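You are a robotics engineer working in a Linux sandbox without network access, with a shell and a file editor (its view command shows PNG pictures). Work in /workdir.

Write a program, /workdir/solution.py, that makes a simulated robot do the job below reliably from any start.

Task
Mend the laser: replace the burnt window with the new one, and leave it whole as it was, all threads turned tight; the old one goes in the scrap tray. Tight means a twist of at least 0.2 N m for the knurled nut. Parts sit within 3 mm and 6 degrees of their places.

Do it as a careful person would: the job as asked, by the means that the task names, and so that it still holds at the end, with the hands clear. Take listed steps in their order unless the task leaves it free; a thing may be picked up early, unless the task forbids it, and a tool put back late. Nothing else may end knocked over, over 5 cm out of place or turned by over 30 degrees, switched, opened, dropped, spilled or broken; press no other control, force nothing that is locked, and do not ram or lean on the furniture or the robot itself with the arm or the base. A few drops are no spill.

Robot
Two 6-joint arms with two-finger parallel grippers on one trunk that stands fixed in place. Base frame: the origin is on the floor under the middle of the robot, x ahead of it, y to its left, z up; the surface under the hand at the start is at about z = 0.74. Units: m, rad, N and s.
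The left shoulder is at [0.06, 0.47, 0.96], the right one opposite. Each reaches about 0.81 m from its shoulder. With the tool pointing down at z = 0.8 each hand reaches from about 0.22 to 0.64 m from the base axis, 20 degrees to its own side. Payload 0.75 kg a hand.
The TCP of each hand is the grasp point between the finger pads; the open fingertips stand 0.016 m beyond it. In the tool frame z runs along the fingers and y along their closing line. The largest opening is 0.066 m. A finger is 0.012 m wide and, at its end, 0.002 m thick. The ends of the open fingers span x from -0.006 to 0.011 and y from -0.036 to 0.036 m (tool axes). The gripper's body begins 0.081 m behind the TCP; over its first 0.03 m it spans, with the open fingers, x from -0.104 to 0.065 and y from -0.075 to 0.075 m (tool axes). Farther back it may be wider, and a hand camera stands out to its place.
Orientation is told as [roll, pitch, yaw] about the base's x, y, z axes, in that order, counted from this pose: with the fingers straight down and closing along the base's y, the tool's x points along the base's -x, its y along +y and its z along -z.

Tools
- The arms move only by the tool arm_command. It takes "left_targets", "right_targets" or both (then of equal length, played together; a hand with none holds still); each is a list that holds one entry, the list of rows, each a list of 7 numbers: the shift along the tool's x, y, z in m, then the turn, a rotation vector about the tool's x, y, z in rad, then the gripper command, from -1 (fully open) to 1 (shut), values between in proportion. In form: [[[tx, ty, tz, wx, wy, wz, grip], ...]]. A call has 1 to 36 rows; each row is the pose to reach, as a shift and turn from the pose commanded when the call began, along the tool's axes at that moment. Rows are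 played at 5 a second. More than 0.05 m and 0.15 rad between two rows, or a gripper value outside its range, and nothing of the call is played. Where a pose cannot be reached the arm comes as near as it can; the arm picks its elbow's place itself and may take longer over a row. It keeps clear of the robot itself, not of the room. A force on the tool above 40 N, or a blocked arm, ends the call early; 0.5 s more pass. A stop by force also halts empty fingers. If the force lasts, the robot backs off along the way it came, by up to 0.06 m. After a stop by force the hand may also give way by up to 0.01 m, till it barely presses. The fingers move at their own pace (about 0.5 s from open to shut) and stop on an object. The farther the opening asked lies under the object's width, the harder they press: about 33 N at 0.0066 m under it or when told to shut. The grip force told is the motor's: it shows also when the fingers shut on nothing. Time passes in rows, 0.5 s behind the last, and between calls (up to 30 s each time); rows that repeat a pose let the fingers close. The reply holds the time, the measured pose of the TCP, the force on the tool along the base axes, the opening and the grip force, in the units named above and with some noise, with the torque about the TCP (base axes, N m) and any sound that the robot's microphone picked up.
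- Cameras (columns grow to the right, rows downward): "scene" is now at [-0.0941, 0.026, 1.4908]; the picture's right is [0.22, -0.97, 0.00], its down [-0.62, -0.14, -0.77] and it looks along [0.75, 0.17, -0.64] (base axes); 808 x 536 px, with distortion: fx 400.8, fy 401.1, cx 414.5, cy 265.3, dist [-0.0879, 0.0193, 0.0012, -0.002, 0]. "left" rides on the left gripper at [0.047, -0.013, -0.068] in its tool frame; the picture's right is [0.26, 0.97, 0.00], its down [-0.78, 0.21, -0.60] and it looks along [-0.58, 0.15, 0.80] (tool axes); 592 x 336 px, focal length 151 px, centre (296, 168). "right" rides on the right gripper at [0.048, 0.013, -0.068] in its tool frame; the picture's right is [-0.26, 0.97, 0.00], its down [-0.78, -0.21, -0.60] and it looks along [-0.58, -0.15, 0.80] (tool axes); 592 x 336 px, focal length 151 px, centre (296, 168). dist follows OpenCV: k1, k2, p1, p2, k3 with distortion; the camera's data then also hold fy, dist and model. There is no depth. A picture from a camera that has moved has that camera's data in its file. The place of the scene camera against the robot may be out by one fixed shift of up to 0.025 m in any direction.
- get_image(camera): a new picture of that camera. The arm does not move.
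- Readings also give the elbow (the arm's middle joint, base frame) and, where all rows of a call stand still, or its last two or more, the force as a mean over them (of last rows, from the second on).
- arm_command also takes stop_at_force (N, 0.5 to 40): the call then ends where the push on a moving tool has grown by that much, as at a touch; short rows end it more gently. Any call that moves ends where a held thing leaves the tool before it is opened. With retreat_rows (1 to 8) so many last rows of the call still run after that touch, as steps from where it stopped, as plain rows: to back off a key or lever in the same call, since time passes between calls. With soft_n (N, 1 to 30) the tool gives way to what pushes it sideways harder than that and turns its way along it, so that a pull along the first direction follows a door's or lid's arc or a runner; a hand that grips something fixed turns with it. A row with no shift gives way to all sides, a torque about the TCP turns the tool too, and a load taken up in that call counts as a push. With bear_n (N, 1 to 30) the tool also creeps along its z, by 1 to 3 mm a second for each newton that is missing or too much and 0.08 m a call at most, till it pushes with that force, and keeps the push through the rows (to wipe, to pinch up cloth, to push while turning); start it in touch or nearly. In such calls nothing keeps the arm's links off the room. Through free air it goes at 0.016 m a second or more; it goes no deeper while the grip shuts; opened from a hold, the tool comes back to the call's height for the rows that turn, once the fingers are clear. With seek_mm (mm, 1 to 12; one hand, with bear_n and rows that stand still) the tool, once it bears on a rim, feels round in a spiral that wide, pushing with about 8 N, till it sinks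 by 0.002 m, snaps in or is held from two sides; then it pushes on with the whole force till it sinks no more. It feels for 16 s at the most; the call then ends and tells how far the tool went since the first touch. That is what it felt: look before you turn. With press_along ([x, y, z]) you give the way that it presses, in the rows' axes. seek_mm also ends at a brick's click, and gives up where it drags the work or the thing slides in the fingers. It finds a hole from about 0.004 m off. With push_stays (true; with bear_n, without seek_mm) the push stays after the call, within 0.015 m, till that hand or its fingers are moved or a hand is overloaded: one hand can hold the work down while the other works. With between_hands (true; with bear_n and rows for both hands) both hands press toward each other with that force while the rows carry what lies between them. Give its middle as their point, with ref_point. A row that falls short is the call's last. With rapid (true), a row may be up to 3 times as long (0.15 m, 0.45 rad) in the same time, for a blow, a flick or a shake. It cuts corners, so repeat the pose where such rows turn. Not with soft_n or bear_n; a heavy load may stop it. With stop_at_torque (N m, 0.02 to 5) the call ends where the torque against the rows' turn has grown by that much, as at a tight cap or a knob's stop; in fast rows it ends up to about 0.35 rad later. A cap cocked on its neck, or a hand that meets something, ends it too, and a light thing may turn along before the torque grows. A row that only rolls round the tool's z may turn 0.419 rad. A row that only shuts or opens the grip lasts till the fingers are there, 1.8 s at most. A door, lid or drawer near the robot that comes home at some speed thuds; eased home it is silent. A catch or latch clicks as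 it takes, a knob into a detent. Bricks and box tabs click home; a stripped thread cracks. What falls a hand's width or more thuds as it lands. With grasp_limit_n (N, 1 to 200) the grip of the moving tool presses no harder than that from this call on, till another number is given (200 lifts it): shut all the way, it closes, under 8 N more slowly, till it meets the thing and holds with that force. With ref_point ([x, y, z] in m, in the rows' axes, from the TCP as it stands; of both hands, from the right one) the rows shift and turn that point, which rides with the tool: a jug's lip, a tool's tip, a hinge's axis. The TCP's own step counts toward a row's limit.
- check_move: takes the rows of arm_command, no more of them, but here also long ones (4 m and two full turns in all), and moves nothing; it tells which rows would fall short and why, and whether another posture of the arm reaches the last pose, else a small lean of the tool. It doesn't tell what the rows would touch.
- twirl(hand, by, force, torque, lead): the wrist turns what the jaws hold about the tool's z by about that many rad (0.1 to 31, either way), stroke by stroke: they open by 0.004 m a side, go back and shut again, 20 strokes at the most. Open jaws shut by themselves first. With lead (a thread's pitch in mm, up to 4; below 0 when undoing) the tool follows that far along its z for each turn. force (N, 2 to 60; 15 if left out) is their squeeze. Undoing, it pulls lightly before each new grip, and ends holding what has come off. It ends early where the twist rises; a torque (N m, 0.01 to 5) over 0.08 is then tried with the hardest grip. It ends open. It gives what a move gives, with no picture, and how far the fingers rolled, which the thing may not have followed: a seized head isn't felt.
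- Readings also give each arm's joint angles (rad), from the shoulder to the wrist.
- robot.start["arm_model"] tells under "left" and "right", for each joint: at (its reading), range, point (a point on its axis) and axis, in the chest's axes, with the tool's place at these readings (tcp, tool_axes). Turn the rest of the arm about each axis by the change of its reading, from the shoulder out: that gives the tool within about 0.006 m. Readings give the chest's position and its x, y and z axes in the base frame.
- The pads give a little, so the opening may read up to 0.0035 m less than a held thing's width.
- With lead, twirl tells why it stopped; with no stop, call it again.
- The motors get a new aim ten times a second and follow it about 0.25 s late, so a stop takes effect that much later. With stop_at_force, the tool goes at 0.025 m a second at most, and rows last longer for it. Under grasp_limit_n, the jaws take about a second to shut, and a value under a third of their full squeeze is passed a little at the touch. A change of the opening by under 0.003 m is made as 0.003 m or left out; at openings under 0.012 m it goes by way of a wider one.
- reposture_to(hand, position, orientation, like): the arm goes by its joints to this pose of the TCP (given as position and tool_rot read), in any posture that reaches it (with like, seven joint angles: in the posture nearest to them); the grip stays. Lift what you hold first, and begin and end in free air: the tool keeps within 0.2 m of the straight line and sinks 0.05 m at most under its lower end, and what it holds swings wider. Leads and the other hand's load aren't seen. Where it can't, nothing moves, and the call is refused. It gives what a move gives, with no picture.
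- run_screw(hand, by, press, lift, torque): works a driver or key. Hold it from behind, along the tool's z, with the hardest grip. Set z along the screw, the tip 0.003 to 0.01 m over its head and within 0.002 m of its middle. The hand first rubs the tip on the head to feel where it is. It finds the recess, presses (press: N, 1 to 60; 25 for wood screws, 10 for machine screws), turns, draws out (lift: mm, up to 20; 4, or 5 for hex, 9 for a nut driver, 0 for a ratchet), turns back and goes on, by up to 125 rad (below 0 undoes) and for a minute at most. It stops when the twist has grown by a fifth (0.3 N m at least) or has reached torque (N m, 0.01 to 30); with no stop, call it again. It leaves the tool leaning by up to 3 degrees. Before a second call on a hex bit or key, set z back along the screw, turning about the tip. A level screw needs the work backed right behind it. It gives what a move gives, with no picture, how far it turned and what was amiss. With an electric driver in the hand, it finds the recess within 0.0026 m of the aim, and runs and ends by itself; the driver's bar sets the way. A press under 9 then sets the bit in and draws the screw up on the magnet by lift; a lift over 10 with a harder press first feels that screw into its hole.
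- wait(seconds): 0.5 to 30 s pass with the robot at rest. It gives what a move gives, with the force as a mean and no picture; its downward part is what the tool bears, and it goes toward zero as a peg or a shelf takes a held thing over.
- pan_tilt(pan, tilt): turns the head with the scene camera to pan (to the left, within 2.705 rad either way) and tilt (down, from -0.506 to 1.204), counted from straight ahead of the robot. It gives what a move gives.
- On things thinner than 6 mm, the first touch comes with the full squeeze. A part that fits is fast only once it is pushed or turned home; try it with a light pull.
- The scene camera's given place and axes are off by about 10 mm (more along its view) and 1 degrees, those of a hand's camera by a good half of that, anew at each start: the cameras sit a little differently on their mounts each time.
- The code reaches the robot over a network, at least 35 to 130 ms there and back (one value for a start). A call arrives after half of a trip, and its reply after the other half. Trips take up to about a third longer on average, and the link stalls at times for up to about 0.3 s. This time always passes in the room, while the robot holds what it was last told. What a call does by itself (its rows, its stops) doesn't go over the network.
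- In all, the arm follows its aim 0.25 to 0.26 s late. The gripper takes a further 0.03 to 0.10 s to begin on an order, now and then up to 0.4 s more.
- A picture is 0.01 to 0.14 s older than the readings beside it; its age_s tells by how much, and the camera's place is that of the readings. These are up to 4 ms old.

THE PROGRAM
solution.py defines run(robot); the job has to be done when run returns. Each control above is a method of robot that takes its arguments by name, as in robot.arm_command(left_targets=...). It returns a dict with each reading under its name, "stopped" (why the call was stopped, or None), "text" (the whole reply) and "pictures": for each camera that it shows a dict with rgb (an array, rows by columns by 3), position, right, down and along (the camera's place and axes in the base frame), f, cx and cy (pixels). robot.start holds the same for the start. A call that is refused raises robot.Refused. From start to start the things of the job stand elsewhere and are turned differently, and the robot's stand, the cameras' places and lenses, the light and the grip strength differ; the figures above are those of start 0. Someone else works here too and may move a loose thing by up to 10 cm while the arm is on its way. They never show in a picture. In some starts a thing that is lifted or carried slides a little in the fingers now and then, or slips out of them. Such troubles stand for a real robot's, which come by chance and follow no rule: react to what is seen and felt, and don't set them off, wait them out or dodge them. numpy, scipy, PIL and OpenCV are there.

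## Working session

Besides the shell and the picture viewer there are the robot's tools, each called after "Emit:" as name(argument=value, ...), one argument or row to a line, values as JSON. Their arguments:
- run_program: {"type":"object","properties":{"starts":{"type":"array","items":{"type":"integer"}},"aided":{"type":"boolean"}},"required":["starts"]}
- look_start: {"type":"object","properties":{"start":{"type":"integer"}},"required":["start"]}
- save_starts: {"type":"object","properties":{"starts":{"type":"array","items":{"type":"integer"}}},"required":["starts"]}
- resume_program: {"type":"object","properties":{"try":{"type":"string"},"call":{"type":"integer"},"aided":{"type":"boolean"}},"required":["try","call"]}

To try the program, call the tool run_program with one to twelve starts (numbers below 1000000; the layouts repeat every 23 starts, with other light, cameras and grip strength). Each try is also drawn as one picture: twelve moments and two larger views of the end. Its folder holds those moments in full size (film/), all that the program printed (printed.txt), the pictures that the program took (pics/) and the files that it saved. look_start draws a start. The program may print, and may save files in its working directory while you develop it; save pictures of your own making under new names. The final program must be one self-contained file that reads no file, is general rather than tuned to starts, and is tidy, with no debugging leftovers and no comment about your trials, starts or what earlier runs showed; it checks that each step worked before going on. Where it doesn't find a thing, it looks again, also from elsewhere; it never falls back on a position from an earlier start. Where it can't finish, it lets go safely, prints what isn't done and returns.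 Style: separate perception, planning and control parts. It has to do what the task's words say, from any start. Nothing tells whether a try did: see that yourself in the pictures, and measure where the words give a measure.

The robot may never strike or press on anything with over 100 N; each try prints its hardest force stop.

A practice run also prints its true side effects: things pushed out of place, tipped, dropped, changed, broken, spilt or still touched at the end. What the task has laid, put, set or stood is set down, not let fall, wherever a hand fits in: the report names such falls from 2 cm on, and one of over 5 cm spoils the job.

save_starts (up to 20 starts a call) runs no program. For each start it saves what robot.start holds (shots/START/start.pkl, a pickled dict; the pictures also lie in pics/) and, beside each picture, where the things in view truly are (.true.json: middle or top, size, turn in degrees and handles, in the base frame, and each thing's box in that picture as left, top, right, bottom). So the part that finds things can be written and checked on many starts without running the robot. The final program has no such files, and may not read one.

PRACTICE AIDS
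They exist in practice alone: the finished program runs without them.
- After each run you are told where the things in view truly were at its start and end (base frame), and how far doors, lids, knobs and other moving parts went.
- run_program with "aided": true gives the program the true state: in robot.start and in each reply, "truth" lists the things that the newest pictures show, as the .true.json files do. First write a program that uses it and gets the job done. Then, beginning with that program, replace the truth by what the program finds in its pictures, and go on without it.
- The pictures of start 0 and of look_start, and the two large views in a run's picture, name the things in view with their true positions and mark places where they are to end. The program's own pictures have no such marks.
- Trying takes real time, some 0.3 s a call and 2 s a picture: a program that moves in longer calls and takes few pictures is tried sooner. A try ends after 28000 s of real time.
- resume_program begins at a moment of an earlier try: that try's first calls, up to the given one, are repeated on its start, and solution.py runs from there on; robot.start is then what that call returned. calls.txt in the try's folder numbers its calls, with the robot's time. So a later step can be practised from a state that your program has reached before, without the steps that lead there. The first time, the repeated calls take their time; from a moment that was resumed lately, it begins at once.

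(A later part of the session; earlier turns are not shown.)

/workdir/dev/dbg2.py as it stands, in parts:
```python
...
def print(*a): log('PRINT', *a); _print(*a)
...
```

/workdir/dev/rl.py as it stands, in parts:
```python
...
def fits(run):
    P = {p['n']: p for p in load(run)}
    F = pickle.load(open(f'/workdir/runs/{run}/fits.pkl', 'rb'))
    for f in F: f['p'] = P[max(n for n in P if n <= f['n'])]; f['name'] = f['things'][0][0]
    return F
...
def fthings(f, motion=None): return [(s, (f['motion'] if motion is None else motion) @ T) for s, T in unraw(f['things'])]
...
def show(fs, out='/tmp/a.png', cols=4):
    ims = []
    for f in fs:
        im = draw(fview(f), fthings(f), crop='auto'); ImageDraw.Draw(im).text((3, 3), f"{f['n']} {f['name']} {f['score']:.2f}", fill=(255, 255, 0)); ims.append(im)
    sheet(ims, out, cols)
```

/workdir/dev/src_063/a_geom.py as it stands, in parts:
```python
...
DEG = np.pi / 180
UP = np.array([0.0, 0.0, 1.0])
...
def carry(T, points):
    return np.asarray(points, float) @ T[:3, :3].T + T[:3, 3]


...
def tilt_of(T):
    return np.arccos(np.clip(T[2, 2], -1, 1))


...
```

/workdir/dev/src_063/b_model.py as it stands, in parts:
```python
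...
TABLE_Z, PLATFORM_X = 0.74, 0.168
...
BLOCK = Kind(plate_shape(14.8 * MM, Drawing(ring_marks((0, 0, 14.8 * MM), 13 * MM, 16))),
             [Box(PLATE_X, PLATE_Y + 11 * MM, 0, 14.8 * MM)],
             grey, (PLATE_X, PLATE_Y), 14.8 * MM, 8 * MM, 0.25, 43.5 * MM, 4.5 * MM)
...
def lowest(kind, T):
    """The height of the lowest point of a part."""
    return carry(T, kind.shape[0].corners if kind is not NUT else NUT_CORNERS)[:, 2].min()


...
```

View /tmp/sym.png

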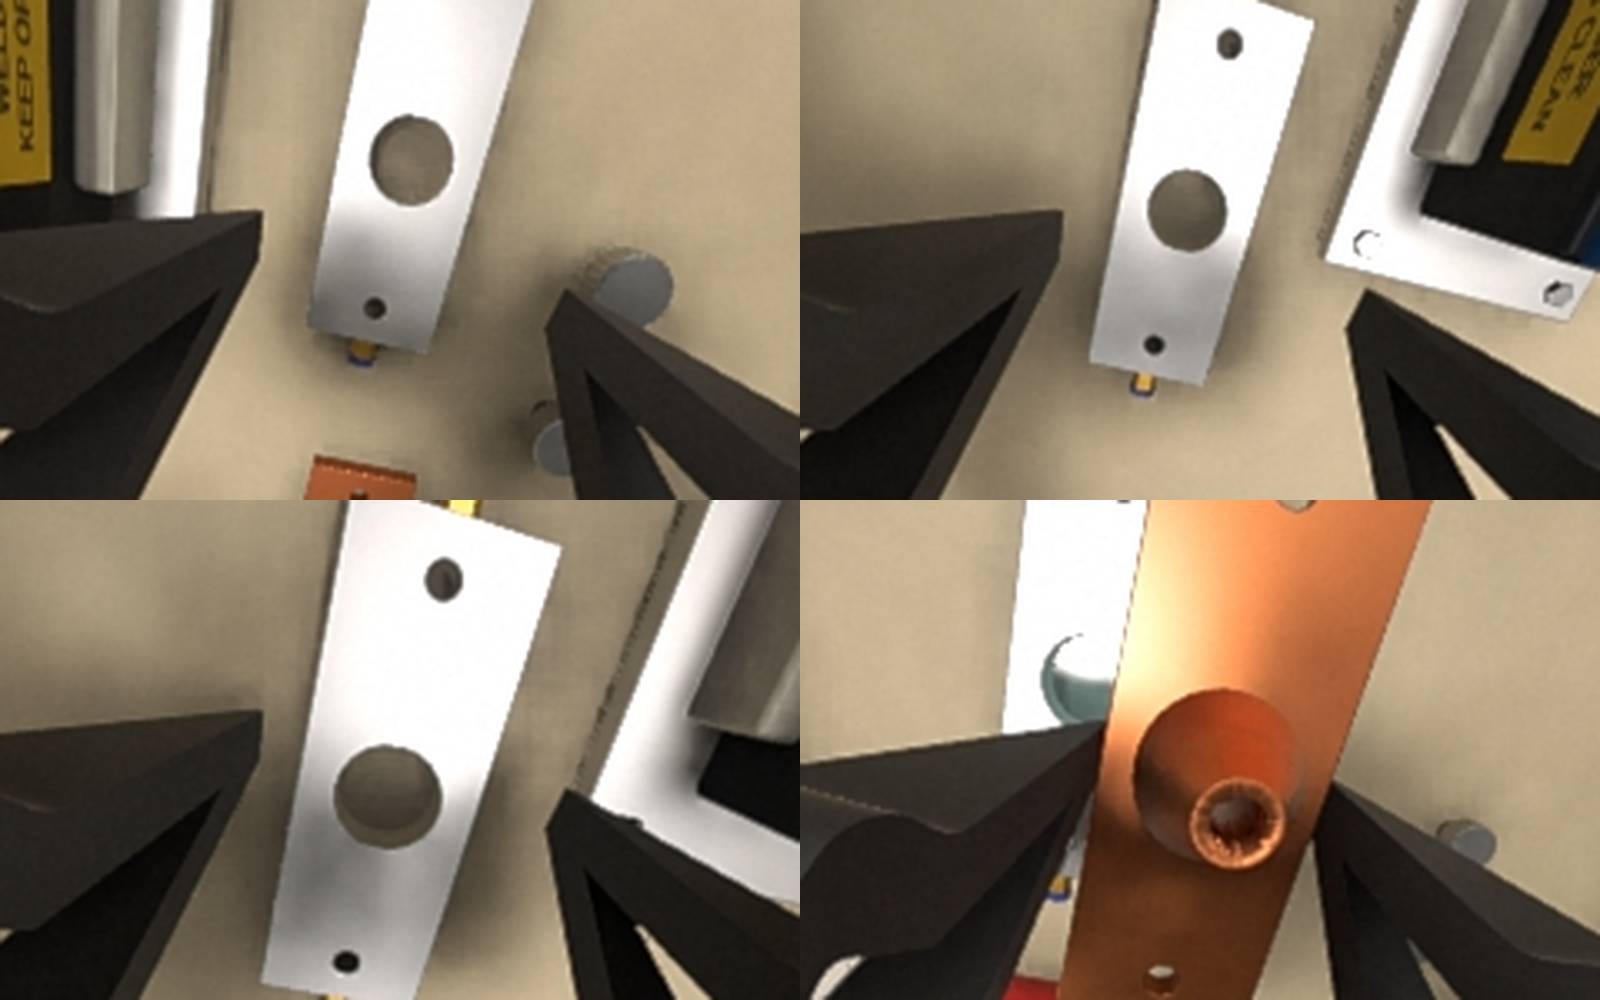

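Emit:
run_program(
  starts=[449,450,451,452,453,454,455,456,457,458,459,460],
)

```text
start 449: the program ran to its end; ended at 1407 s after 800 calls; force stops 0; side effects: none; picture: runs/067_start449/film.png
truly, at the start (base frame, m): new window middle [0.542, -0.178, 0.75], turned -111.0 degrees; air jet block middle [0.443, 0.01, 0.84], turned -90.0 degrees; copper nozzle middle [0.443, 0.01, 0.865], turned -90.0 degrees; knurled nut middle [0.443, 0.058, 0.868], turned -90.0 degrees; knurled nut middle [0.443, -0.038, 0.868], turned -90.0 degrees; burnt window middle [0.443, 0.01, 0.826], turned -90.0 degrees; scrap tray top [0.448, 0.28, 0.744], turned -90.0 degrees; scrap tray middle [0.448, 0.28, 0.755], turned -90.0 degrees
truly, at the end (base frame, m): new window middle [0.443, 0.009, 0.826], turned -90.0 degrees; air jet block middle [0.444, 0.009, 0.84], turned -90.0 degrees; copper nozzle middle [0.444, 0.009, 0.865], turned -90.0 degrees; knurled nut middle [0.443, 0.058, 0.868], turned 28.0 degrees; knurled nut middle [0.443, -0.038, 0.868], turned 25.0 degrees; burnt window middle [0.452, 0.28, 0.75], turned -90.0 degrees; scrap tray top [0.448, 0.28, 0.744], turned -90.0 degrees; scrap tray middle [0.448, 0.28, 0.755], turned -90.0 degrees; clean pad middle [0.533, -0.239, 0.742], turned -77.0 degrees
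Could not yet put on the air jet block: the air jet block is not where it was.
The left nut is tight at 0.45 N m.
The right nut is tight at 0.48 N m.
The laser is mended, and the burnt window lies in the scrap tray.

start 450: the program ran to its end; ended at 1299 s after 738 calls; force stops 0; side effects: none; picture: runs/067_start450/film.png
truly, at the start (base frame, m): new window middle [0.403, -0.287, 0.75], turned 90.0 degrees; air jet block middle [0.443, 0.01, 0.84], turned -90.0 degrees; copper nozzle middle [0.443, 0.01, 0.865], turned -90.0 degrees; knurled nut middle [0.443, 0.058, 0.868], turned -90.0 degrees; knurled nut middle [0.443, -0.038, 0.868], turned -90.0 degrees; burnt window middle [0.443, 0.01, 0.826], turned -90.0 degrees; scrap tray top [0.448, 0.28, 0.744], turned -90.0 degrees; scrap tray middle [0.448, 0.28, 0.755], turned -90.0 degrees; clean pad middle [0.362, -0.259, 0.742], turned -77.0 degrees
truly, at the end (base frame, m): new window middle [0.444, 0.009, 0.826], turned 90.0 degrees; air jet block middle [0.444, 0.009, 0.84], turned -90.0 degrees; copper nozzle middle [0.444, 0.009, 0.865], turned -90.0 degrees; knurled nut middle [0.443, 0.058, 0.868], turned 28.0 degrees; knurled nut middle [0.443, -0.038, 0.868], turned 25.0 degrees; burnt window middle [0.45, 0.279, 0.75], turned -90.0 degrees; scrap tray top [0.448, 0.28, 0.744], turned -90.0 degrees; clean pad middle [0.362, -0.259, 0.742], turned -77.0 degrees; scrap tray middle [0.448, 0.28, 0.755], turned -90.0 degrees
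The left nut is tight at 0.44 N m.
The right nut is tight at 0.48 N m.
The laser is mended, and the burnt window lies in the scrap tray.

start 451: the program ran to its end; ended at 2318 s after 957 calls; force stops 0; side effects: none; picture: runs/067_start451/film.png
truly, at the start (base frame, m): new window middle [0.549, -0.061, 0.749], turned -98.0 degrees; air jet block middle [0.493, 0.11, 0.84], turned -90.0 degrees; copper nozzle middle [0.493, 0.11, 0.865], turned -90.0 degrees; knurled nut middle [0.493, 0.158, 0.868], turned -90.0 degrees; knurled nut middle [0.493, 0.062, 0.868], turned -90.0 degrees; burnt window middle [0.493, 0.11, 0.826], turned -90.0 degrees; scrap tray top [0.498, 0.38, 0.744], turned -90.0 degrees; clean pad middle [0.488, -0.13, 0.742], turned -92.0 degrees
truly, at the end (base frame, m): new window middle [0.301, -0.024, 0.746], turned -89.0 degrees; air jet block middle [0.234, 0.157, 0.762], turned -80.0 degrees; copper nozzle middle [0.375, 0.319, 0.758], turned -91.0 degrees; knurled nut middle [0.285, 0.148, 0.753], turned 112.0 degrees; knurled nut middle [0.303, 0.224, 0.753], turned -47.0 degrees; burnt window middle [0.493, 0.11, 0.826], turned -90.0 degrees; scrap tray top [0.498, 0.38, 0.744], turned -90.0 degrees; scrap tray middle [0.498, 0.38, 0.755], turned -90.0 degrees
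Could not yet take off the air jet block: it slipped out of the fingers.
Could not yet take off the air jet block: the air jet block is not where it was.
Could not yet take off the air jet block: the air jet block is not where it was.
Could not yet take off the air jet block: no hand can get at the air jet block.
Could not yet take off the air jet block: the air jet block is not where it was.
Could not yet take off the air jet block: the air jet block is not where it was.
Could not yet take off the air jet block: the air jet block is not where it was.
Stopped: the air jet block is not where it was. Not done: take off the air jet block; put the burnt window into the scrap tray; put on the new window; put on the air jet block; put on the nozzle; screw the left nut tight; screw the right nut tight; leave the burnt window in the scrap tray.

start 452: the program ran to its end; ended at 1504 s after 836 calls; force stops 0; side effects: none; picture: runs/067_start452/film.png
truly, at the start (base frame, m): new window middle [0.423, -0.187, 0.749], turned 14.0 degrees; air jet block middle [0.443, 0.01, 0.84], turned -90.0 degrees; copper nozzle middle [0.443, 0.01, 0.865], turned -90.0 degrees; knurled nut middle [0.443, 0.058, 0.868], turned -90.0 degrees; knurled nut middle [0.443, -0.038, 0.868], turned -90.0 degrees; burnt window middle [0.443, 0.01, 0.826], turned -90.0 degrees; scrap tray top [0.448, 0.28, 0.744], turned -90.0 degrees; scrap tray middle [0.448, 0.28, 0.755], turned -90.0 degrees; clean pad middle [0.394, -0.285, 0.742], turned -125.0 degrees; leaflet middle [0.698, -0.043, 0.873], turned -80.0 degrees
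truly, at the end (base frame, m): new window middle [0.442, 0.01, 0.826], turned 90.0 degrees; air jet block middle [0.444, 0.009, 0.84], turned -90.0 degrees; copper nozzle middle [0.444, 0.009, 0.865], turned -90.0 degrees; knurled nut middle [0.443, 0.058, 0.868], turned 29.0 degrees; knurled nut middle [0.443, -0.038, 0.868], turned 107.0 degrees; burnt window middle [0.451, 0.28, 0.75], turned -90.0 degrees; scrap tray top [0.448, 0.28, 0.744], turned -90.0 degrees; clean pad middle [0.394, -0.285, 0.742], turned -125.0 degrees; scrap tray middle [0.448, 0.28, 0.755], turned -90.0 degrees
The left nut is tight at 0.43 N m.
Could not yet screw the right nut tight: the right nut is not where it was.
The right nut is tight at 0.43 N m.
The laser is mended, and the burnt window lies in the scrap tray.

start 453: the program ran to its end; ended at 1144 s after 538 calls; force stops 0; side effects: none; picture: runs/067_start453/film.png
truly, at the start (base frame, m): new window middle [0.305, -0.217, 0.746], turned -38.0 degrees; air jet block middle [0.443, 0.01, 0.84], turned -90.0 degrees; copper nozzle middle [0.443, 0.01, 0.865], turned -90.0 degrees; knurled nut middle [0.443, 0.058, 0.868], turned -90.0 degrees; knurled nut middle [0.443, -0.038, 0.868], turned -90.0 degrees; burnt window middle [0.443, 0.01, 0.826], turned -90.0 degrees; scrap tray top [0.448, 0.28, 0.744], turned -90.0 degrees; scrap tray middle [0.448, 0.28, 0.755], turned -90.0 degrees; clean pad middle [0.428, -0.24, 0.742], turned -90.0 degrees
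truly, at the end (base frame, m): new window middle [0.303, 0.004, 0.746], turned -94.0 degrees; air jet block middle [0.443, 0.01, 0.84], turned -90.0 degrees; copper nozzle middle [0.25, 0.018, 0.758], turned -85.0 degrees; knurled nut middle [0.443, 0.436, 0.753], turned 107.0 degrees; knurled nut middle [0.344, -0.13, 0.753], turned -168.0 degrees; burnt window middle [0.443, 0.01, 0.826], turned -90.0 degrees; scrap tray top [0.448, 0.28, 0.744], turned -90.0 degrees; scrap tray middle [0.448, 0.28, 0.755], turned -90.0 degrees; clean pad middle [0.428, -0.24, 0.742], turned -90.0 degrees
Could not yet take off the nozzle: it slipped out of the fingers.
Could not yet take off the nozzle: no hand can get at the nozzle.
Could not yet take off the nozzle: no hand can get at the nozzle.
Could not yet take off the nozzle: no hand can get at the nozzle.
Could not yet take off the nozzle: no hand can get at the nozzle.
Could not yet take off the nozzle: no hand can get at the nozzle.
Could not yet take off the nozzle: no hand can get at the nozzle.
Stopped: no hand can get at the nozzle. Not done: take off the nozzle; take off the air jet block; put the burnt window into the scrap tray; put on the new window; put on the air jet block; put on the nozzle; screw the left nut tight; screw the right nut tight; leave the burnt window in the scrap tray.

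start 454: the program ran to its end; ended at 1356 s after 770 calls; force stops 0; side effects: none; picture: runs/067_start454/film.png
truly, at the start (base frame, m): new window middle [0.321, -0.063, 0.75], turned 114.0 degrees; air jet block middle [0.443, 0.01, 0.84], turned -90.0 degrees; copper nozzle middle [0.443, 0.01, 0.865], turned -90.0 degrees; knurled nut middle [0.443, 0.058, 0.868], turned -90.0 degrees; knurled nut middle [0.443, -0.038, 0.868], turned -90.0 degrees; burnt window middle [0.443, 0.01, 0.826], turned -90.0 degrees; scrap tray top [0.448, 0.28, 0.744], turned -90.0 degrees; clean pad middle [0.321, -0.112, 0.742], turned -89.0 degrees; scrap tray middle [0.448, 0.28, 0.755], turned -90.0 degrees
truly, at the end (base frame, m): new window middle [0.444, 0.009, 0.826], turned 90.0 degrees; air jet block middle [0.444, 0.009, 0.84], turned -90.0 degrees; copper nozzle middle [0.444, 0.009, 0.865], turned -90.0 degrees; knurled nut middle [0.443, 0.058, 0.868], turned 28.0 degrees; knurled nut middle [0.443, -0.038, 0.868], turned 26.0 degrees; burnt window middle [0.451, 0.278, 0.75], turned -91.0 degrees; scrap tray top [0.447, 0.281, 0.744], turned -90.0 degrees; scrap tray middle [0.447, 0.281, 0.755], turned -90.0 degrees
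The left nut is tight at 0.43 N m.
The right nut is tight at 0.45 N m.
The laser is mended, and the burnt window lies in the scrap tray.

start 455: the program ran to its end; ended at 1392 s after 764 calls; force stops 0; side effects: none; picture: runs/067_start455/film.png
truly, at the start (base frame, m): new window middle [0.302, -0.156, 0.746], turned -136.0 degrees; air jet block middle [0.443, 0.01, 0.84], turned -90.0 degrees; copper nozzle middle [0.443, 0.01, 0.865], turned -90.0 degrees; knurled nut middle [0.443, 0.058, 0.868], turned -90.0 degrees; knurled nut middle [0.443, -0.038, 0.868], turned -90.0 degrees; burnt window middle [0.443, 0.01, 0.826], turned -90.0 degrees; scrap tray top [0.448, 0.28, 0.744], turned -90.0 degrees; clean pad middle [0.428, -0.24, 0.742], turned -90.0 degrees; scrap tray middle [0.448, 0.28, 0.755], turned -90.0 degrees
truly, at the end (base frame, m): new window middle [0.444, 0.009, 0.826], turned 90.0 degrees; air jet block middle [0.444, 0.009, 0.84], turned -90.0 degrees; copper nozzle middle [0.444, 0.009, 0.865], turned -90.0 degrees; knurled nut middle [0.443, 0.058, 0.868], turned 28.0 degrees; knurled nut middle [0.443, -0.038, 0.868], turned 26.0 degrees; burnt window middle [0.452, 0.279, 0.75], turned -90.0 degrees; scrap tray top [0.448, 0.28, 0.744], turned -90.0 degrees; scrap tray middle [0.448, 0.28, 0.755], turned -90.0 degrees; clean pad middle [0.428, -0.24, 0.742], turned -90.0 degrees
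The left nut is tight at 0.48 N m.
The right nut is tight at 0.46 N m.
The laser is mended, and the burnt window lies in the scrap tray.

start 456: the program ran to its end; ended at 1323 s after 748 calls; force stops 0; side effects: none; picture: runs/067_start456/film.png
truly, at the start (base frame, m): new window middle [0.292, -0.016, 0.746], turned -58.0 degrees; air jet block middle [0.443, 0.01, 0.84], turned -90.0 degrees; copper nozzle middle [0.443, 0.01, 0.865], turned -90.0 degrees; knurled nut middle [0.443, 0.058, 0.868], turned -90.0 degrees; knurled nut middle [0.443, -0.038, 0.868], turned -90.0 degrees; burnt window middle [0.443, 0.01, 0.826], turned -90.0 degrees; scrap tray top [0.448, 0.28, 0.744], turned -90.0 degrees; clean pad middle [0.428, -0.24, 0.742], turned -90.0 degrees; scrap tray middle [0.448, 0.28, 0.755], turned -90.0 degrees
truly, at the end (base frame, m): new window middle [0.444, 0.01, 0.826], turned 90.0 degrees; air jet block middle [0.444, 0.009, 0.84], turned -90.0 degrees; copper nozzle middle [0.444, 0.009, 0.865], turned -90.0 degrees; knurled nut middle [0.443, 0.058, 0.868], turned 25.0 degrees; knurled nut middle [0.443, -0.038, 0.868], turned 28.0 degrees; burnt window middle [0.449, 0.279, 0.75], turned -89.0 degrees; scrap tray top [0.448, 0.28, 0.744], turned -90.0 degrees; scrap tray middle [0.448, 0.28, 0.755], turned -90.0 degrees; clean pad middle [0.428, -0.24, 0.742], turned -90.0 degrees
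The left nut is tight at 0.45 N m.
The right nut is tight at 0.46 N m.
The laser is mended, and the burnt window lies in the scrap tray.

start 457: the program ran to its end; ended at 1165 s after 664 calls; force stops 0; side effects: none; picture: runs/067_start457/film.png
truly, at the start (base frame, m): new window middle [0.312, -0.013, 0.746], turned -138.0 degrees; air jet block middle [0.443, 0.11, 0.84], turned -90.0 degrees; copper nozzle middle [0.443, 0.11, 0.865], turned -90.0 degrees; knurled nut middle [0.443, 0.158, 0.868], turned -90.0 degrees; knurled nut middle [0.443, 0.062, 0.868], turned -90.0 degrees; burnt window middle [0.443, 0.11, 0.826], turned -90.0 degrees; scrap tray top [0.448, 0.38, 0.744], turned -90.0 degrees; clean pad middle [0.428, -0.14, 0.742], turned -90.0 degrees; scrap tray middle [0.448, 0.38, 0.755], turned -90.0 degrees; leaflet middle [0.684, -0.012, 0.873], turned -92.0 degrees
truly, at the end (base frame, m): new window middle [0.444, 0.109, 0.826], turned 90.0 degrees; air jet block middle [0.444, 0.109, 0.84], turned -90.0 degrees; copper nozzle middle [0.444, 0.109, 0.865], turned -90.0 degrees; knurled nut middle [0.443, 0.158, 0.868], turned 28.0 degrees; knurled nut middle [0.443, 0.062, 0.868], turned 25.0 degrees; burnt window middle [0.452, 0.381, 0.75], turned -90.0 degrees; scrap tray top [0.448, 0.38, 0.744], turned -90.0 degrees; scrap tray middle [0.448, 0.38, 0.755], turned -90.0 degrees; clean pad middle [0.428, -0.14, 0.742], turned -90.0 degrees
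The left nut is tight at 0.47 N m.
The right nut is tight at 0.45 N m.
The laser is mended, and the burnt window lies in the scrap tray.

start 458: the program ran to its end; ended at 1226 s after 694 calls; force stops 0; side effects: none; picture: runs/067_start458/film.png
truly, at the start (base frame, m): new window middle [0.333, -0.001, 0.75], turned -123.0 degrees; air jet block middle [0.493, 0.11, 0.84], turned -90.0 degrees; copper nozzle middle [0.493, 0.11, 0.865], turned -90.0 degrees; knurled nut middle [0.493, 0.158, 0.868], turned -90.0 degrees; knurled nut middle [0.493, 0.062, 0.868], turned -90.0 degrees; burnt window middle [0.493, 0.11, 0.826], turned -90.0 degrees; scrap tray top [0.498, 0.38, 0.744], turned -90.0 degrees; clean pad middle [0.337, -0.055, 0.742], turned -94.0 degrees; scrap tray middle [0.498, 0.38, 0.755], turned -90.0 degrees
truly, at the end (base frame, m): new window middle [0.493, 0.11, 0.826], turned -90.0 degrees; air jet block middle [0.494, 0.109, 0.84], turned -90.0 degrees; copper nozzle middle [0.494, 0.109, 0.865], turned -90.0 degrees; knurled nut middle [0.493, 0.158, 0.868], turned 31.0 degrees; knurled nut middle [0.493, 0.062, 0.868], turned 61.0 degrees; burnt window middle [0.5, 0.382, 0.75], turned -90.0 degrees; scrap tray top [0.498, 0.38, 0.744], turned -90.0 degrees; scrap tray middle [0.498, 0.38, 0.755], turned -90.0 degrees
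The left nut is tight at 0.44 N m.
The right nut is tight at 0.43 N m.
The laser is mended, and the burnt window lies in the scrap tray.

start 459: the program ran to its end; ended at 1344 s after 731 calls; force stops 0; side effects: none; picture: runs/067_start459/film.png
truly, at the start (base frame, m): new window middle [0.438, -0.294, 0.75], turned 135.0 degrees; air jet block middle [0.443, 0.01, 0.84], turned -90.0 degrees; copper nozzle middle [0.443, 0.01, 0.865], turned -90.0 degrees; knurled nut middle [0.443, 0.058, 0.868], turned -90.0 degrees; knurled nut middle [0.443, -0.038, 0.868], turned -90.0 degrees; burnt window middle [0.443, 0.01, 0.826], turned -90.0 degrees; scrap tray top [0.448, 0.28, 0.744], turned -90.0 degrees; clean pad middle [0.409, -0.257, 0.742], turned -104.0 degrees; leaflet middle [0.674, -0.11, 0.873], turned -83.0 degrees; scrap tray middle [0.448, 0.28, 0.755], turned -90.0 degrees
truly, at the end (base frame, m): new window middle [0.444, 0.009, 0.826], turned 90.0 degrees; air jet block middle [0.444, 0.009, 0.84], turned -90.0 degrees; copper nozzle middle [0.444, 0.009, 0.865], turned -90.0 degrees; knurled nut middle [0.443, 0.058, 0.868], turned 24.0 degrees; knurled nut middle [0.443, -0.038, 0.868], turned 25.0 degrees; burnt window middle [0.449, 0.282, 0.75], turned -89.0 degrees; scrap tray top [0.448, 0.28, 0.744], turned -90.0 degrees; clean pad middle [0.409, -0.257, 0.742], turned -104.0 degrees; scrap tray middle [0.448, 0.28, 0.755], turned -90.0 degrees
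The left nut is tight at 0.47 N m.
The right nut is tight at 0.47 N m.
The laser is mended, and the burnt window lies in the scrap tray.

start 460: the program ran to its end; ended at 1425 s after 752 calls; force stops 0; side effects: none; picture: runs/067_start460/film.png
truly, at the start (base frame, m): new window middle [0.55, -0.143, 0.746], turned 44.0 degrees; air jet block middle [0.443, 0.01, 0.84], turned -90.0 degrees; copper nozzle middle [0.443, 0.01, 0.865], turned -90.0 degrees; knurled nut middle [0.443, 0.058, 0.868], turned -90.0 degrees; knurled nut middle [0.443, -0.038, 0.868], turned -90.0 degrees; burnt window middle [0.443, 0.01, 0.826], turned -90.0 degrees; scrap tray top [0.448, 0.28, 0.744], turned -90.0 degrees; scrap tray middle [0.448, 0.28, 0.755], turned -90.0 degrees; clean pad middle [0.428, -0.24, 0.742], turned -90.0 degrees; leaflet middle [0.751, 0.091, 0.873], turned -86.0 degrees
truly, at the end (base frame, m): new window middle [0.444, 0.009, 0.826], turned -90.0 degrees; air jet block middle [0.444, 0.009, 0.84], turned -90.0 degrees; copper nozzle middle [0.444, 0.009, 0.865], turned -90.0 degrees; knurled nut middle [0.443, 0.058, 0.868], turned 30.0 degrees; knurled nut middle [0.443, -0.038, 0.868], turned 13.0 degrees; burnt window middle [0.449, 0.283, 0.75], turned -90.0 degrees; scrap tray top [0.448, 0.28, 0.744], turned -90.0 degrees; scrap tray middle [0.448, 0.28, 0.755], turned -90.0 degrees; clean pad middle [0.428, -0.24, 0.742], turned -90.0 degrees
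The left nut is tight at 0.44 N m.
The right nut is tight at 0.50 N m.
The laser is mended, and the burnt window lies in the scrap tray.
```

```bash
cd /workdir
for s in 451 453; do echo "=== $s"; grep -n -E "^= |TROUBLE|^== STEP|^--" runs/067_start$s/log.txt | cut -c1-170 | sed -n '/slipped/,$p' | head -50; ls runs/067_start$s | tr '\n' ' '; done; cat dev/rl.py
```

```text
=== 451
480:!! TROUBLE in lay: it slipped out of the fingers
483:-- RECOVER state08_333
489:= search scrap tray [495.5 380.5 740. ] [ 0.   0.  -1.3] []
502:= search air jet block [232.2 154.5 740. ] [ 0.   0.  10.6] []
603:= inspect [282. 213. 740.] [0. 0. 0.] -> 0.00 None []
707:= inspect [600. 126. 740.] [0. 0. 0.] -> 0.00 None []
875:= inspect [285. 141. 740.] [0. 0. 0.] -> 0.72 [293.4 145.8 752.6] [ 78.  -51.5 -52.3] []
1061:= inspect [249. 111. 740.] [0. 0. 0.] -> 0.41 [234.2 107.6 746.3] [ 54.9 -41.4 -65.2] []
1062:= search left nut [293.4 145.8 752.6] [ 78.  -51.5 -52.3] []
1071:!! TROUBLE in _find: the air jet block is not where it was
1074:-- RECOVER state08_420
1082:= search scrap tray [495.4 380.5 740. ] [ 0.   0.  -1.2] []
1087:= search air jet block [232.3 154.8 740. ] [ 0.   0.  12.7] []
1188:= inspect [282. 213. 740.] [0. 0. 0.] -> 0.00 None []
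1292:= inspect [600. 126. 740.] [0. 0. 0.] -> 0.00 None []
1460:= inspect [282. 141. 740.] [0. 0. 0.] -> 0.71 [293.  145.8 752.7] [ 78.  -51.4 -52.3] []
1644:= inspect [249. 111. 740.] [0. 0. 0.] -> 0.47 [235.2 104.  746.6] [ 52.3 -46.7 -74.1] []
1798:= inspect [234. 204. 740.] [0. 0. 0.] -> 0.38 [219.6 210.6 767.6] [89.9  7.8  7.8] []
1799:= search left nut [293.  145.8 752.7] [ 78.  -51.4 -52.3] []
1807:!! TROUBLE in _find: the air jet block is not where it was
1810:-- RECOVER state08_527
1818:= search scrap tray [495.5 380.5 740. ] [ 0.   0.  -1.3] []
1840:= inspect [243. 159. 740.] [ 0.  0. 25.] -> 0.79 [210.1 171.8 738.3] [  78.3    1.4 -144.8] []
1841:= search air jet block [210.1 171.8 738.3] [  78.3    1.4 -144.8] []
1945:= inspect [282. 213. 740.] [0. 0. 0.] -> 0.00 None []
2049:= inspect [600. 126. 740.] [0. 0. 0.] -> 0.00 None []
2217:= inspect [285. 141. 740.] [0. 0. 0.] -> 0.70 [293.4 145.3 752.6] [ 77.9 -51.7 -52.6] []
2355:= inspect [249. 111. 740.] [0. 0. 0.] -> 0.46 [219.  114.6 752.7] [89.6  6.9  6.9] []
2503:= inspect [234. 204. 740.] [0. 0. 0.] -> 0.44 [215.8 216.5 745.5] [64.3  6.3  9.7] []
2504:= search left nut [293.4 145.3 752.6] [ 77.9 -51.7 -52.6] []
2507:-- RECOVER state08_635
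2515:= search scrap tray [495.4 380.5 740. ] [ 0.   0.  -1.2] []
2520:= search air jet block [232.3 154.9 740. ] [ 0.  0. 12.] []
2621:= inspect [282. 213. 740.] [0. 0. 0.] -> 0.00 None []
2725:= inspect [600. 126. 740.] [0. 0. 0.] -> 0.00 None []
2893:= inspect [282. 141. 740.] [0. 0. 0.] -> 0.73 [293.7 145.2 752.5] [ 77.9 -52.2 -52.9] []
2894:= search left nut [293.7 145.2 752.5] [ 77.9 -52.2 -52.9] []
2902:!! TROUBLE in _find: the air jet block is not where it was
2905:-- RECOVER state08_705
2913:= search scrap tray [495.5 380.5 740. ] [ 0.   0.  -1.2] []
2918:= search air jet block [232.3 154.8 740. ] [ 0.   0.  12.7] []
3019:= inspect [282. 213. 740.] [0. 0. 0.] -> 0.00 None []
3123:= inspect [600. 126. 740.] [0. 0. 0.] -> 0.00 None []
3291:= inspect [282. 141. 740.] [0. 0. 0.] -> 0.74 [294.  145.4 752.7] [ 77.2 -53.  -53.6] []
3292:= search left nut [294.  145.4 752.7] [ 77.2 -53.  -53.6] []
3300:!! TROUBLE in _find: the air jet block is not where it was
3303:-- RECOVER state08_775
3311:= search scrap tray [495.5 380.5 740. ] [ 0.   0.  -1.2] []
3316:= search air jet block [232.3 154.7 740. ] [ 0.   0.  12.7] []
3417:= inspect [282. 213. 740.] [0. 0. 0.] -> 0.00 None []
calls.txt film film.png fits.pkl log.txt pics pics.pkl printed.txt solution.py state08_313.py state08_333.py state08_420.py state08_527.py state08_635.py state08_705.py state08_775.py state08_864.py state09_282.py state10_173.py state11_91.py state12_50.py === 453
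440:!! TROUBLE in lay: it slipped out of the fingers
443:-- RECOVER state09_315
462:= search scrap tray [444.4 261.8 740. ] [0.  0.  1.4] []
470:= search nozzle [257.2   6.2 740. ] [ 0.   0.  13.8] []
476:= search new window [296.8 -26.8 740. ] [0.  0.  1.9] []
652:= inspect [ 333. -144.  740.] [0. 0. 0.] -> 0.76 [ 341.9 -145.6  739.2] [ 0.1 -0.3  0. ] []
653:= search right nut [ 341.9 -145.6  739.2] [ 0.1 -0.3  0. ] []
678:= drag left done in 12
684:= search nozzle [247.2   3.1 740. ] [0.  0.  5.3] []
687:-- RECOVER state09_369
692:= search scrap tray [445.3 268.1 740. ] [ 0.   0.  -0.1] []
695:= search nozzle [247.2   3.1 740. ] [0.  0.  5.3] []
701:= search new window [300.4 -10.7 740. ] [ 0.   0.  -4.7] []
877:= inspect [ 333. -144.  740.] [0. 0. 0.] -> 0.74 [ 341.8 -145.4  739. ] [ 0.  -0.2  0. ] []
878:= search right nut [ 341.8 -145.4  739. ] [ 0.  -0.2  0. ] []
881:-- RECOVER state09_393
890:= search scrap tray [444.2 261.7 740. ] [0.  0.  1.2] []
893:= search nozzle [247.3   3.2 740. ] [0.  0.  5.4] []
899:= search new window [300.4 -10.7 740. ] [ 0.   0.  -4.6] []
1075:= inspect [ 333. -144.  740.] [0. 0. 0.] -> 0.74 [ 342.3 -146.9  737.4] [ 0.4 -0.1  0. ] []
1076:= search right nut [ 342.3 -146.9  737.4] [ 0.4 -0.1  0. ] []
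1079:-- RECOVER state09_421
1088:= search scrap tray [445.6 265.8 740. ] [0.  0.  0.5] []
1091:= search nozzle [247.3   3.2 740. ] [0.  0.  5.4] []
1097:= search new window [300.4 -10.7 740. ] [ 0.   0.  -4.7] []
1273:= inspect [ 333. -144.  740.] [0. 0. 0.] -> 0.75 [ 343.9 -145.6  737.2] [ 0.4  0.5 -0. ] []
1274:= search right nut [ 343.9 -145.6  737.2] [ 0.4  0.5 -0. ] []
1277:-- RECOVER state09_449
1286:= search scrap tray [445.2 268.1 740. ] [ 0.   0.  -0.2] []
1289:= search nozzle [247.3   3.2 740. ] [0.  0.  5.4] []
1295:= search new window [300.4 -10.7 740. ] [ 0.   0.  -4.6] []
1471:= inspect [ 333. -144.  740.] [0. 0. 0.] -> 0.76 [ 342.7 -146.4  737.6] [ 0.5 -0.  -0. ] []
1472:= search right nut [ 342.7 -146.4  737.6] [ 0.5 -0.  -0. ] []
1475:-- RECOVER state09_477
1484:= search scrap tray [445.4 268.  740. ] [ 0.   0.  -0.2] []
1487:= search nozzle [247.3   3.2 740. ] [0.  0.  5.4] []
1493:= search new window [300.4 -10.7 740. ] [ 0.   0.  -4.6] []
1669:= inspect [ 333. -144.  740.] [0. 0. 0.] -> 0.75 [ 342.9 -146.7  736.8] [ 0.6 -0.2  0. ] []
1670:= search right nut [ 342.9 -146.7  736.8] [ 0.6 -0.2  0. ] []
1673:-- RECOVER state09_505
1682:= search scrap tray [444.4 262.  740. ] [0.  0.  1.8] []
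1685:= search nozzle [247.4   3.2 740. ] [0.  0.  5.4] []
1691:= search new window [300.4 -10.7 740. ] [ 0.   0.  -4.7] []
1867:= inspect [ 333. -144.  740.] [0. 0. 0.] -> 0.75 [ 342.9 -146.5  737.4] [ 0.5 -0.1 -0. ] []
1868:= search right nut [ 342.9 -146.5  737.4] [ 0.5 -0.1 -0. ] []
calls.txt film film.png fits.pkl log.txt pics pics.pkl printed.txt solution.py state09_275.py state09_315.py state09_369.py state09_393.py state09_421.py state09_449.py state09_477.py state09_505.py state10_169.py state11_76.py state12_49.py """offline replay helpers: exec with the current model"""
import glob, pickle, zlib, base64, json, os
from PIL import Image, ImageDraw
src = ''.join(open(f).read() for f in sorted(glob.glob('/workdir/dev/src/*.py')))
exec(src)
np.set_printoptions(precision=2, suppress=True, linewidth=200)
def load(run):
    P = pickle.load(open(f'/workdir/runs/{run}/pics.pkl', 'rb'))
    files = [f for f in sorted(glob.glob(f'/workdir/runs/{run}/pics/*.png'), key=lambda f: int(os.path.basename(f).split('_')[0])) if not os.path.basename(f).startswith('000')]
    files = files[len(files)-len(P):] if len(files) > len(P) else files
    for p, f in zip(P, files): p['file'] = f
    return P
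def pic(p):
    return dict(p['pic'], rgb=np.array(Image.open(p['file']).convert('RGB')))
def state(run, n):
    fs = sorted(glob.glob(f'/workdir/runs/{run}/state*.py'), key=lambda f: int(f.split('_')[-1][:-3]))
    f = [f for f in fs if int(f.split('_')[-1][:-3]) >= n] or fs[-1:]
    d = {}; exec(open(f[0]).read(), d)
    return pickle.loads(zlib.decompress(base64.b64decode(d['STATE'])))
def reading(p):
    s = p['cam']
    return pose(p['read'][s+'_position'], Rotation.from_euler('xyz', p['read'][s+'_tool_rot']).as_matrix() @ TOOL_DOWN)
def draw(view, things, out=None, crop=None, scale=4, more=()):
    im = Image.fromarray(view.rgb); im = im.resize((im.width*scale, im.height*scale), Image.BICUBIC); d = ImageDraw.Draw(im)
    for th, col in [(things, (0, 255, 0))] + [(m, (255, 0, 0)) for m in more]:
        for x, y in (view.project(view.marks(th)[0]) + 0.5) * scale: d.ellipse((x-1, y-1, x+1, y+1), fill=col)
    if crop == 'auto':
        at = view.project(view.marks(things)[0]); c = (at.min(0)+at.max(0))/2; h = max((at.max(0)-at.min(0)).max()/2+12, 40)
        crop = (*(c-h), *(c+h)); im = im.crop([int(v*scale) for v in crop]).resize((400, 400), Image.BICUBIC)
    elif crop: im = im.crop([v*scale for v in crop])
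    if out: im.save(out)
    return im
def sheet(ims, out, cols=4):
    w = max(i.width for i in ims); h = max(i.height for i in ims)
    W = Image.new('RGB', (w*cols, h*((len(ims)+cols-1)//cols)))
    for k, i in enumerate(ims): W.paste(i, (w*(k % cols), h*(k//cols)))
    W.save(out)
def unraw(things):
    out = []
    for sh, T in things:
        if isinstance(sh, str): sh = getattr(globals()[sh], 'shape', globals()[sh])
        else:
            hs = []
            for c, pl in sh:
                h = Hull.__new__(Hull); h.corners, h.planes = c, pl; hs.append(h)
            sh = hs
        out.append((sh, T))
    return out
def fits(run):
    P = {p['n']: p for p in load(run)}
    F = pickle.load(open(f'/workdir/runs/{run}/fits.pkl', 'rb'))
    for f in F: f['p'] = P[max(n for n in P if n <= f['n'])]; f['name'] = f['things'][0][0]
    return F
def fview(f): return View(pic(f['p']), f['camera'], unraw(f['screens']))
def fthings(f, motion=None): return [(s, (f['motion'] if motion is None else motion) @ T) for s, T in unraw(f['things'])]
def refit(f): return Fit(fview(f), unraw(f['things']), f['pivot'], f['doubt'], f['tries'])
def show(fs, out='/tmp/a.png', cols=4):
    ims = []
    for f in fs:
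        im = draw(fview(f), fthings(f), crop='auto'); ImageDraw.Draw(im).text((3, 3), f"{f['n']} {f['name']} {f['score']:.2f}", fill=(255, 255, 0)); ims.append(im)
    sheet(ims, out, cols)
```

View /workdir/runs/067_start451/film.png

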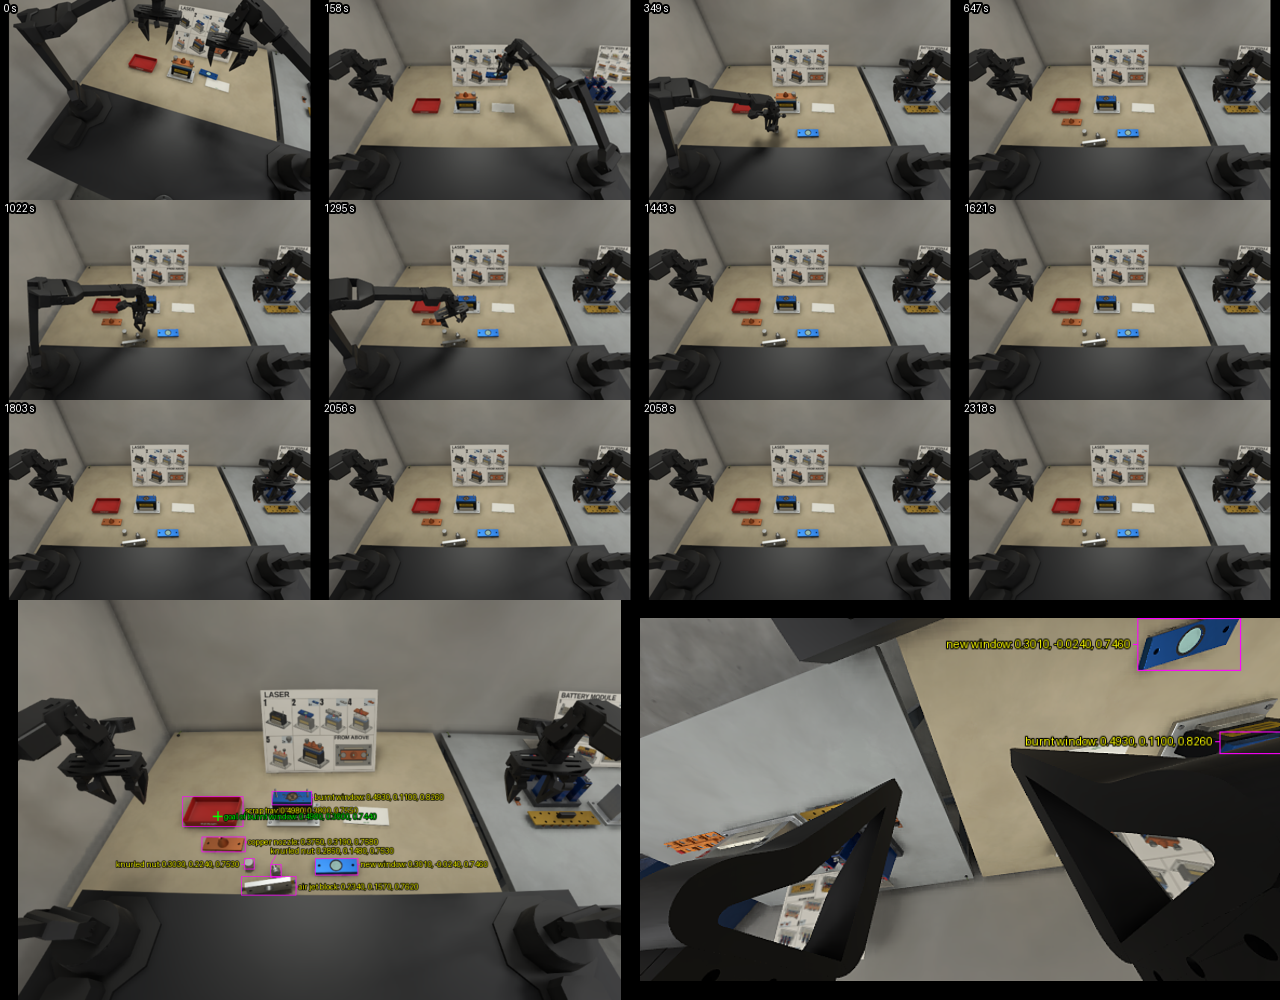

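View /workdir/runs/067_start453/film.png

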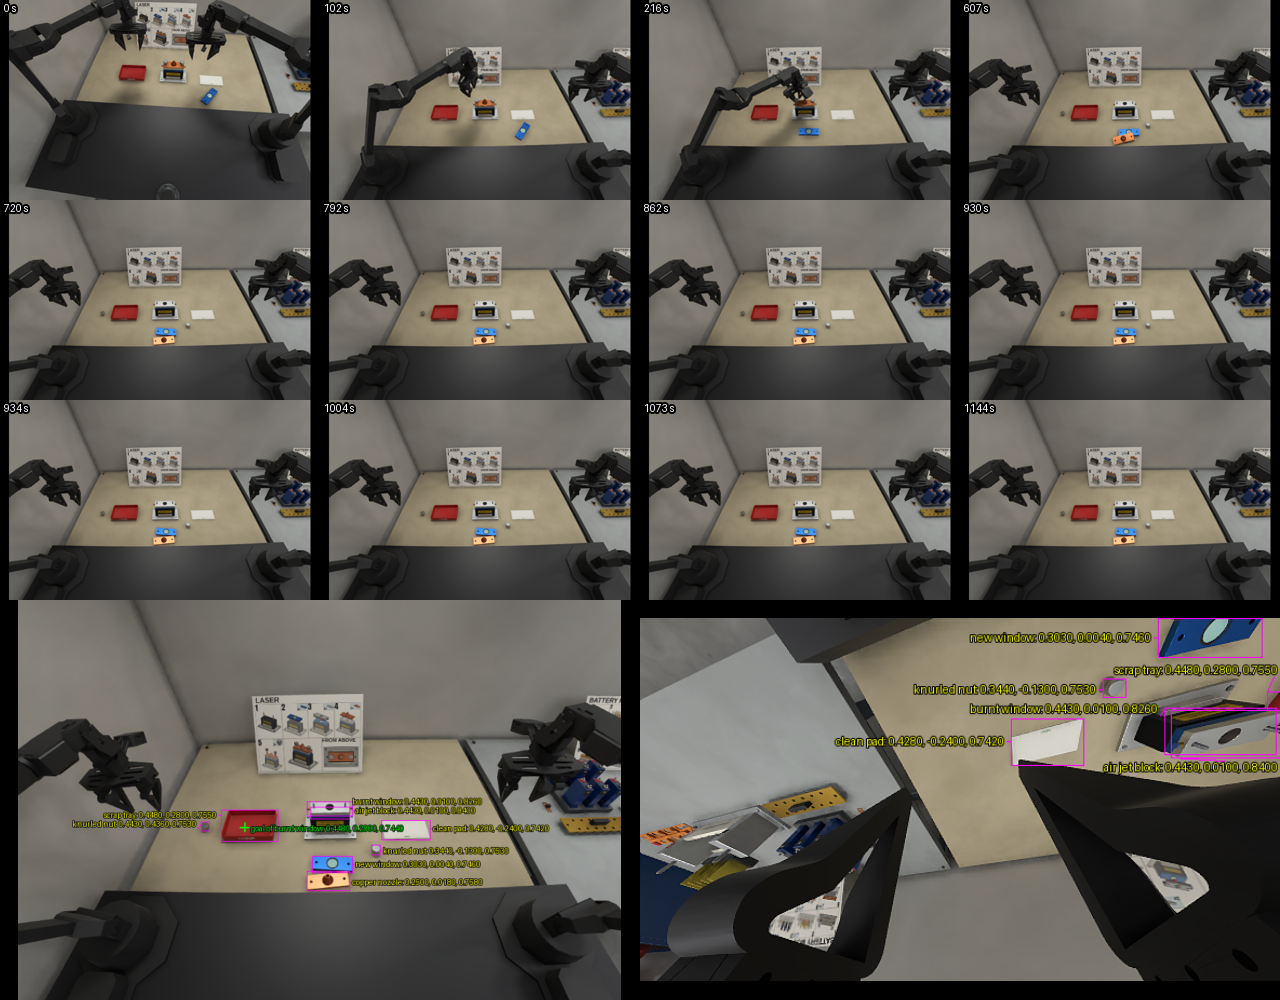

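```bash
cd /workdir; sed -n 1819,1841p runs/067_start451/log.txt | cut -c1-170; cat > /tmp/v.py <<'EOF'
exec(open('/workdir/dev/rl.py').read())
F=fits('067_start451')
fs=[f for f in F if 527<f['n']<545 and f['name']=='BLOCK']
for f in fs:
    T=fthings(f)[0][1]; print(f['n'],f['p']['cam'],round(f['score'],2),carry(T,UP*0.0074)*1000,round(tilt_of(T)/DEG),round((lowest(BLOCK,T)-TABLE_Z)*1000,1))
show(sorted(fs,key=lambda f:-f['score'])[:8])
EOF
python3 /tmp/v.py
```

```text
#534 image scene
   fit 0.51 113 [ 0.2 -0.3 -8. ] [-9.   0.  -0.5]
   fit 0.30 161 [0.2 0.2 1. ] [ 2.  10.7 -2.2]
   fit 0.18 159 [ 0.3 -0.   0.9] [-0.3 -6.7  1.4]
#535 t1145 arm l 2r [-0. -0.  0.] g-1.00  p[ 288.5  420.  1053.5] r[-0.6 -2.6 -3.1] F[-2.4  0.6 -3.4] T[-10.  -9.   0.] w65.9 gf0.0  
#536 t1150 arm l 19r [   4.8 -263.3  134.2] g-1.00  p[276.1 158.6 917.6] r[18.5 -0.7 87.2] F[-3.3  3.9 -2.6] T[12. -1. -3.] w65.9 gf0.0  
#537 t1153 arm l 10r [ -1.6 -23.4  68.9] g-1.00  p[277.6 157.2 849.3] r[18.  0. 87.] F[-0.3 -2.2  1.1] T[-7. -6.  6.] w65.9 gf0.0  
#538 image left
   fit 0.48 145 [ -3.2 -25.5  -9.7] [ 9.7 24.7  6.1]
   fit 0.79 160 [ 7.8 35.6 -2.9] [ -2.5  -0.2 -12.3]
   fit 0.48 152 [13.8 -8.6 -2.9] [  1.6 -11.9   2.6]
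   fit 0.75 131 [ 6.5 13.1 -4.9] [ -3.8   2.9 -15.4]
   fit 0.51 153 [15.1 -6.  -3.1] [2.5 3.4 1.8]
   fit 0.69 94 [  4.9 -12.   -6.4] [ -4.4   5.  -16.6]
   fit 0.50 158 [14.6 18.1 -1.2] [ 2.7 14.8  2.6]
   fit 0.55 123 [ 6.2 -0.2 -5.8] [-19.4  14.3 -11.5]
   fit 0.48 159 [ 6.6 -0.4 -5.5] [-20.5  14.7 -11.5]
   fit 0.51 158 [  5.2 -25.9  -7. ] [1.5 9.2 4.3]
   fit 0.46 144 [  2.6 -26.8  -8.3] [ 8.9 11.6 -8.2]
   fit 0.45 159 [-11.    8.9   8.3] [-6.7 15.6  3.7]
   fit 0.42 144 [  1.1 -28.   -8.9] [  1.8  14.4 -12.7]
= inspect [243. 159. 740.] [ 0.  0. 25.] -> 0.79 [210.1 171.8 738.3] [  78.3    1.4 -144.8] []
= search air jet block [210.1 171.8 738.3] [  78.3    1.4 -144.8] []
534 scene 0.51 [234.85 155.22 746.93] 0 -0.8
534 scene 0.3 [466.53 -78.1  745.17] 0 -2.5
534 scene 0.18 [ 498.61 -183.84  748.82] 0 1.1
538 left 0.48 [199.94 143.17 753.52] 26 -3.7
538 left 0.79 [204.08 170.8  742.44] 56 -26.5
538 left 0.48 [195.6  180.24 757.17] 31 -13.7
538 left 0.75 [206.29 168.25 745.1 ] 57 -23.3
538 left 0.51 [199.61 165.39 762.26] 50 -14.2
538 left 0.69 [207.59 166.53 746.48] 57 -21.7
538 left 0.5 [203.14 154.57 765.6 ] 52 -10.0
538 left 0.55 [224.85 162.71 750.52] 90 -17.8
538 left 0.48 [224.9  162.4  750.53] 90 -18.2
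538 left 0.51 [202.61 160.3  763.56] 31 -9.6
538 left 0.46 [196.34 155.88 751.  ] 27 -11.5
538 left 0.45 [212.93 157.02 781.31] 23 9.5
538 left 0.42 [204.03 155.75 765.01] 39 -15.9
```

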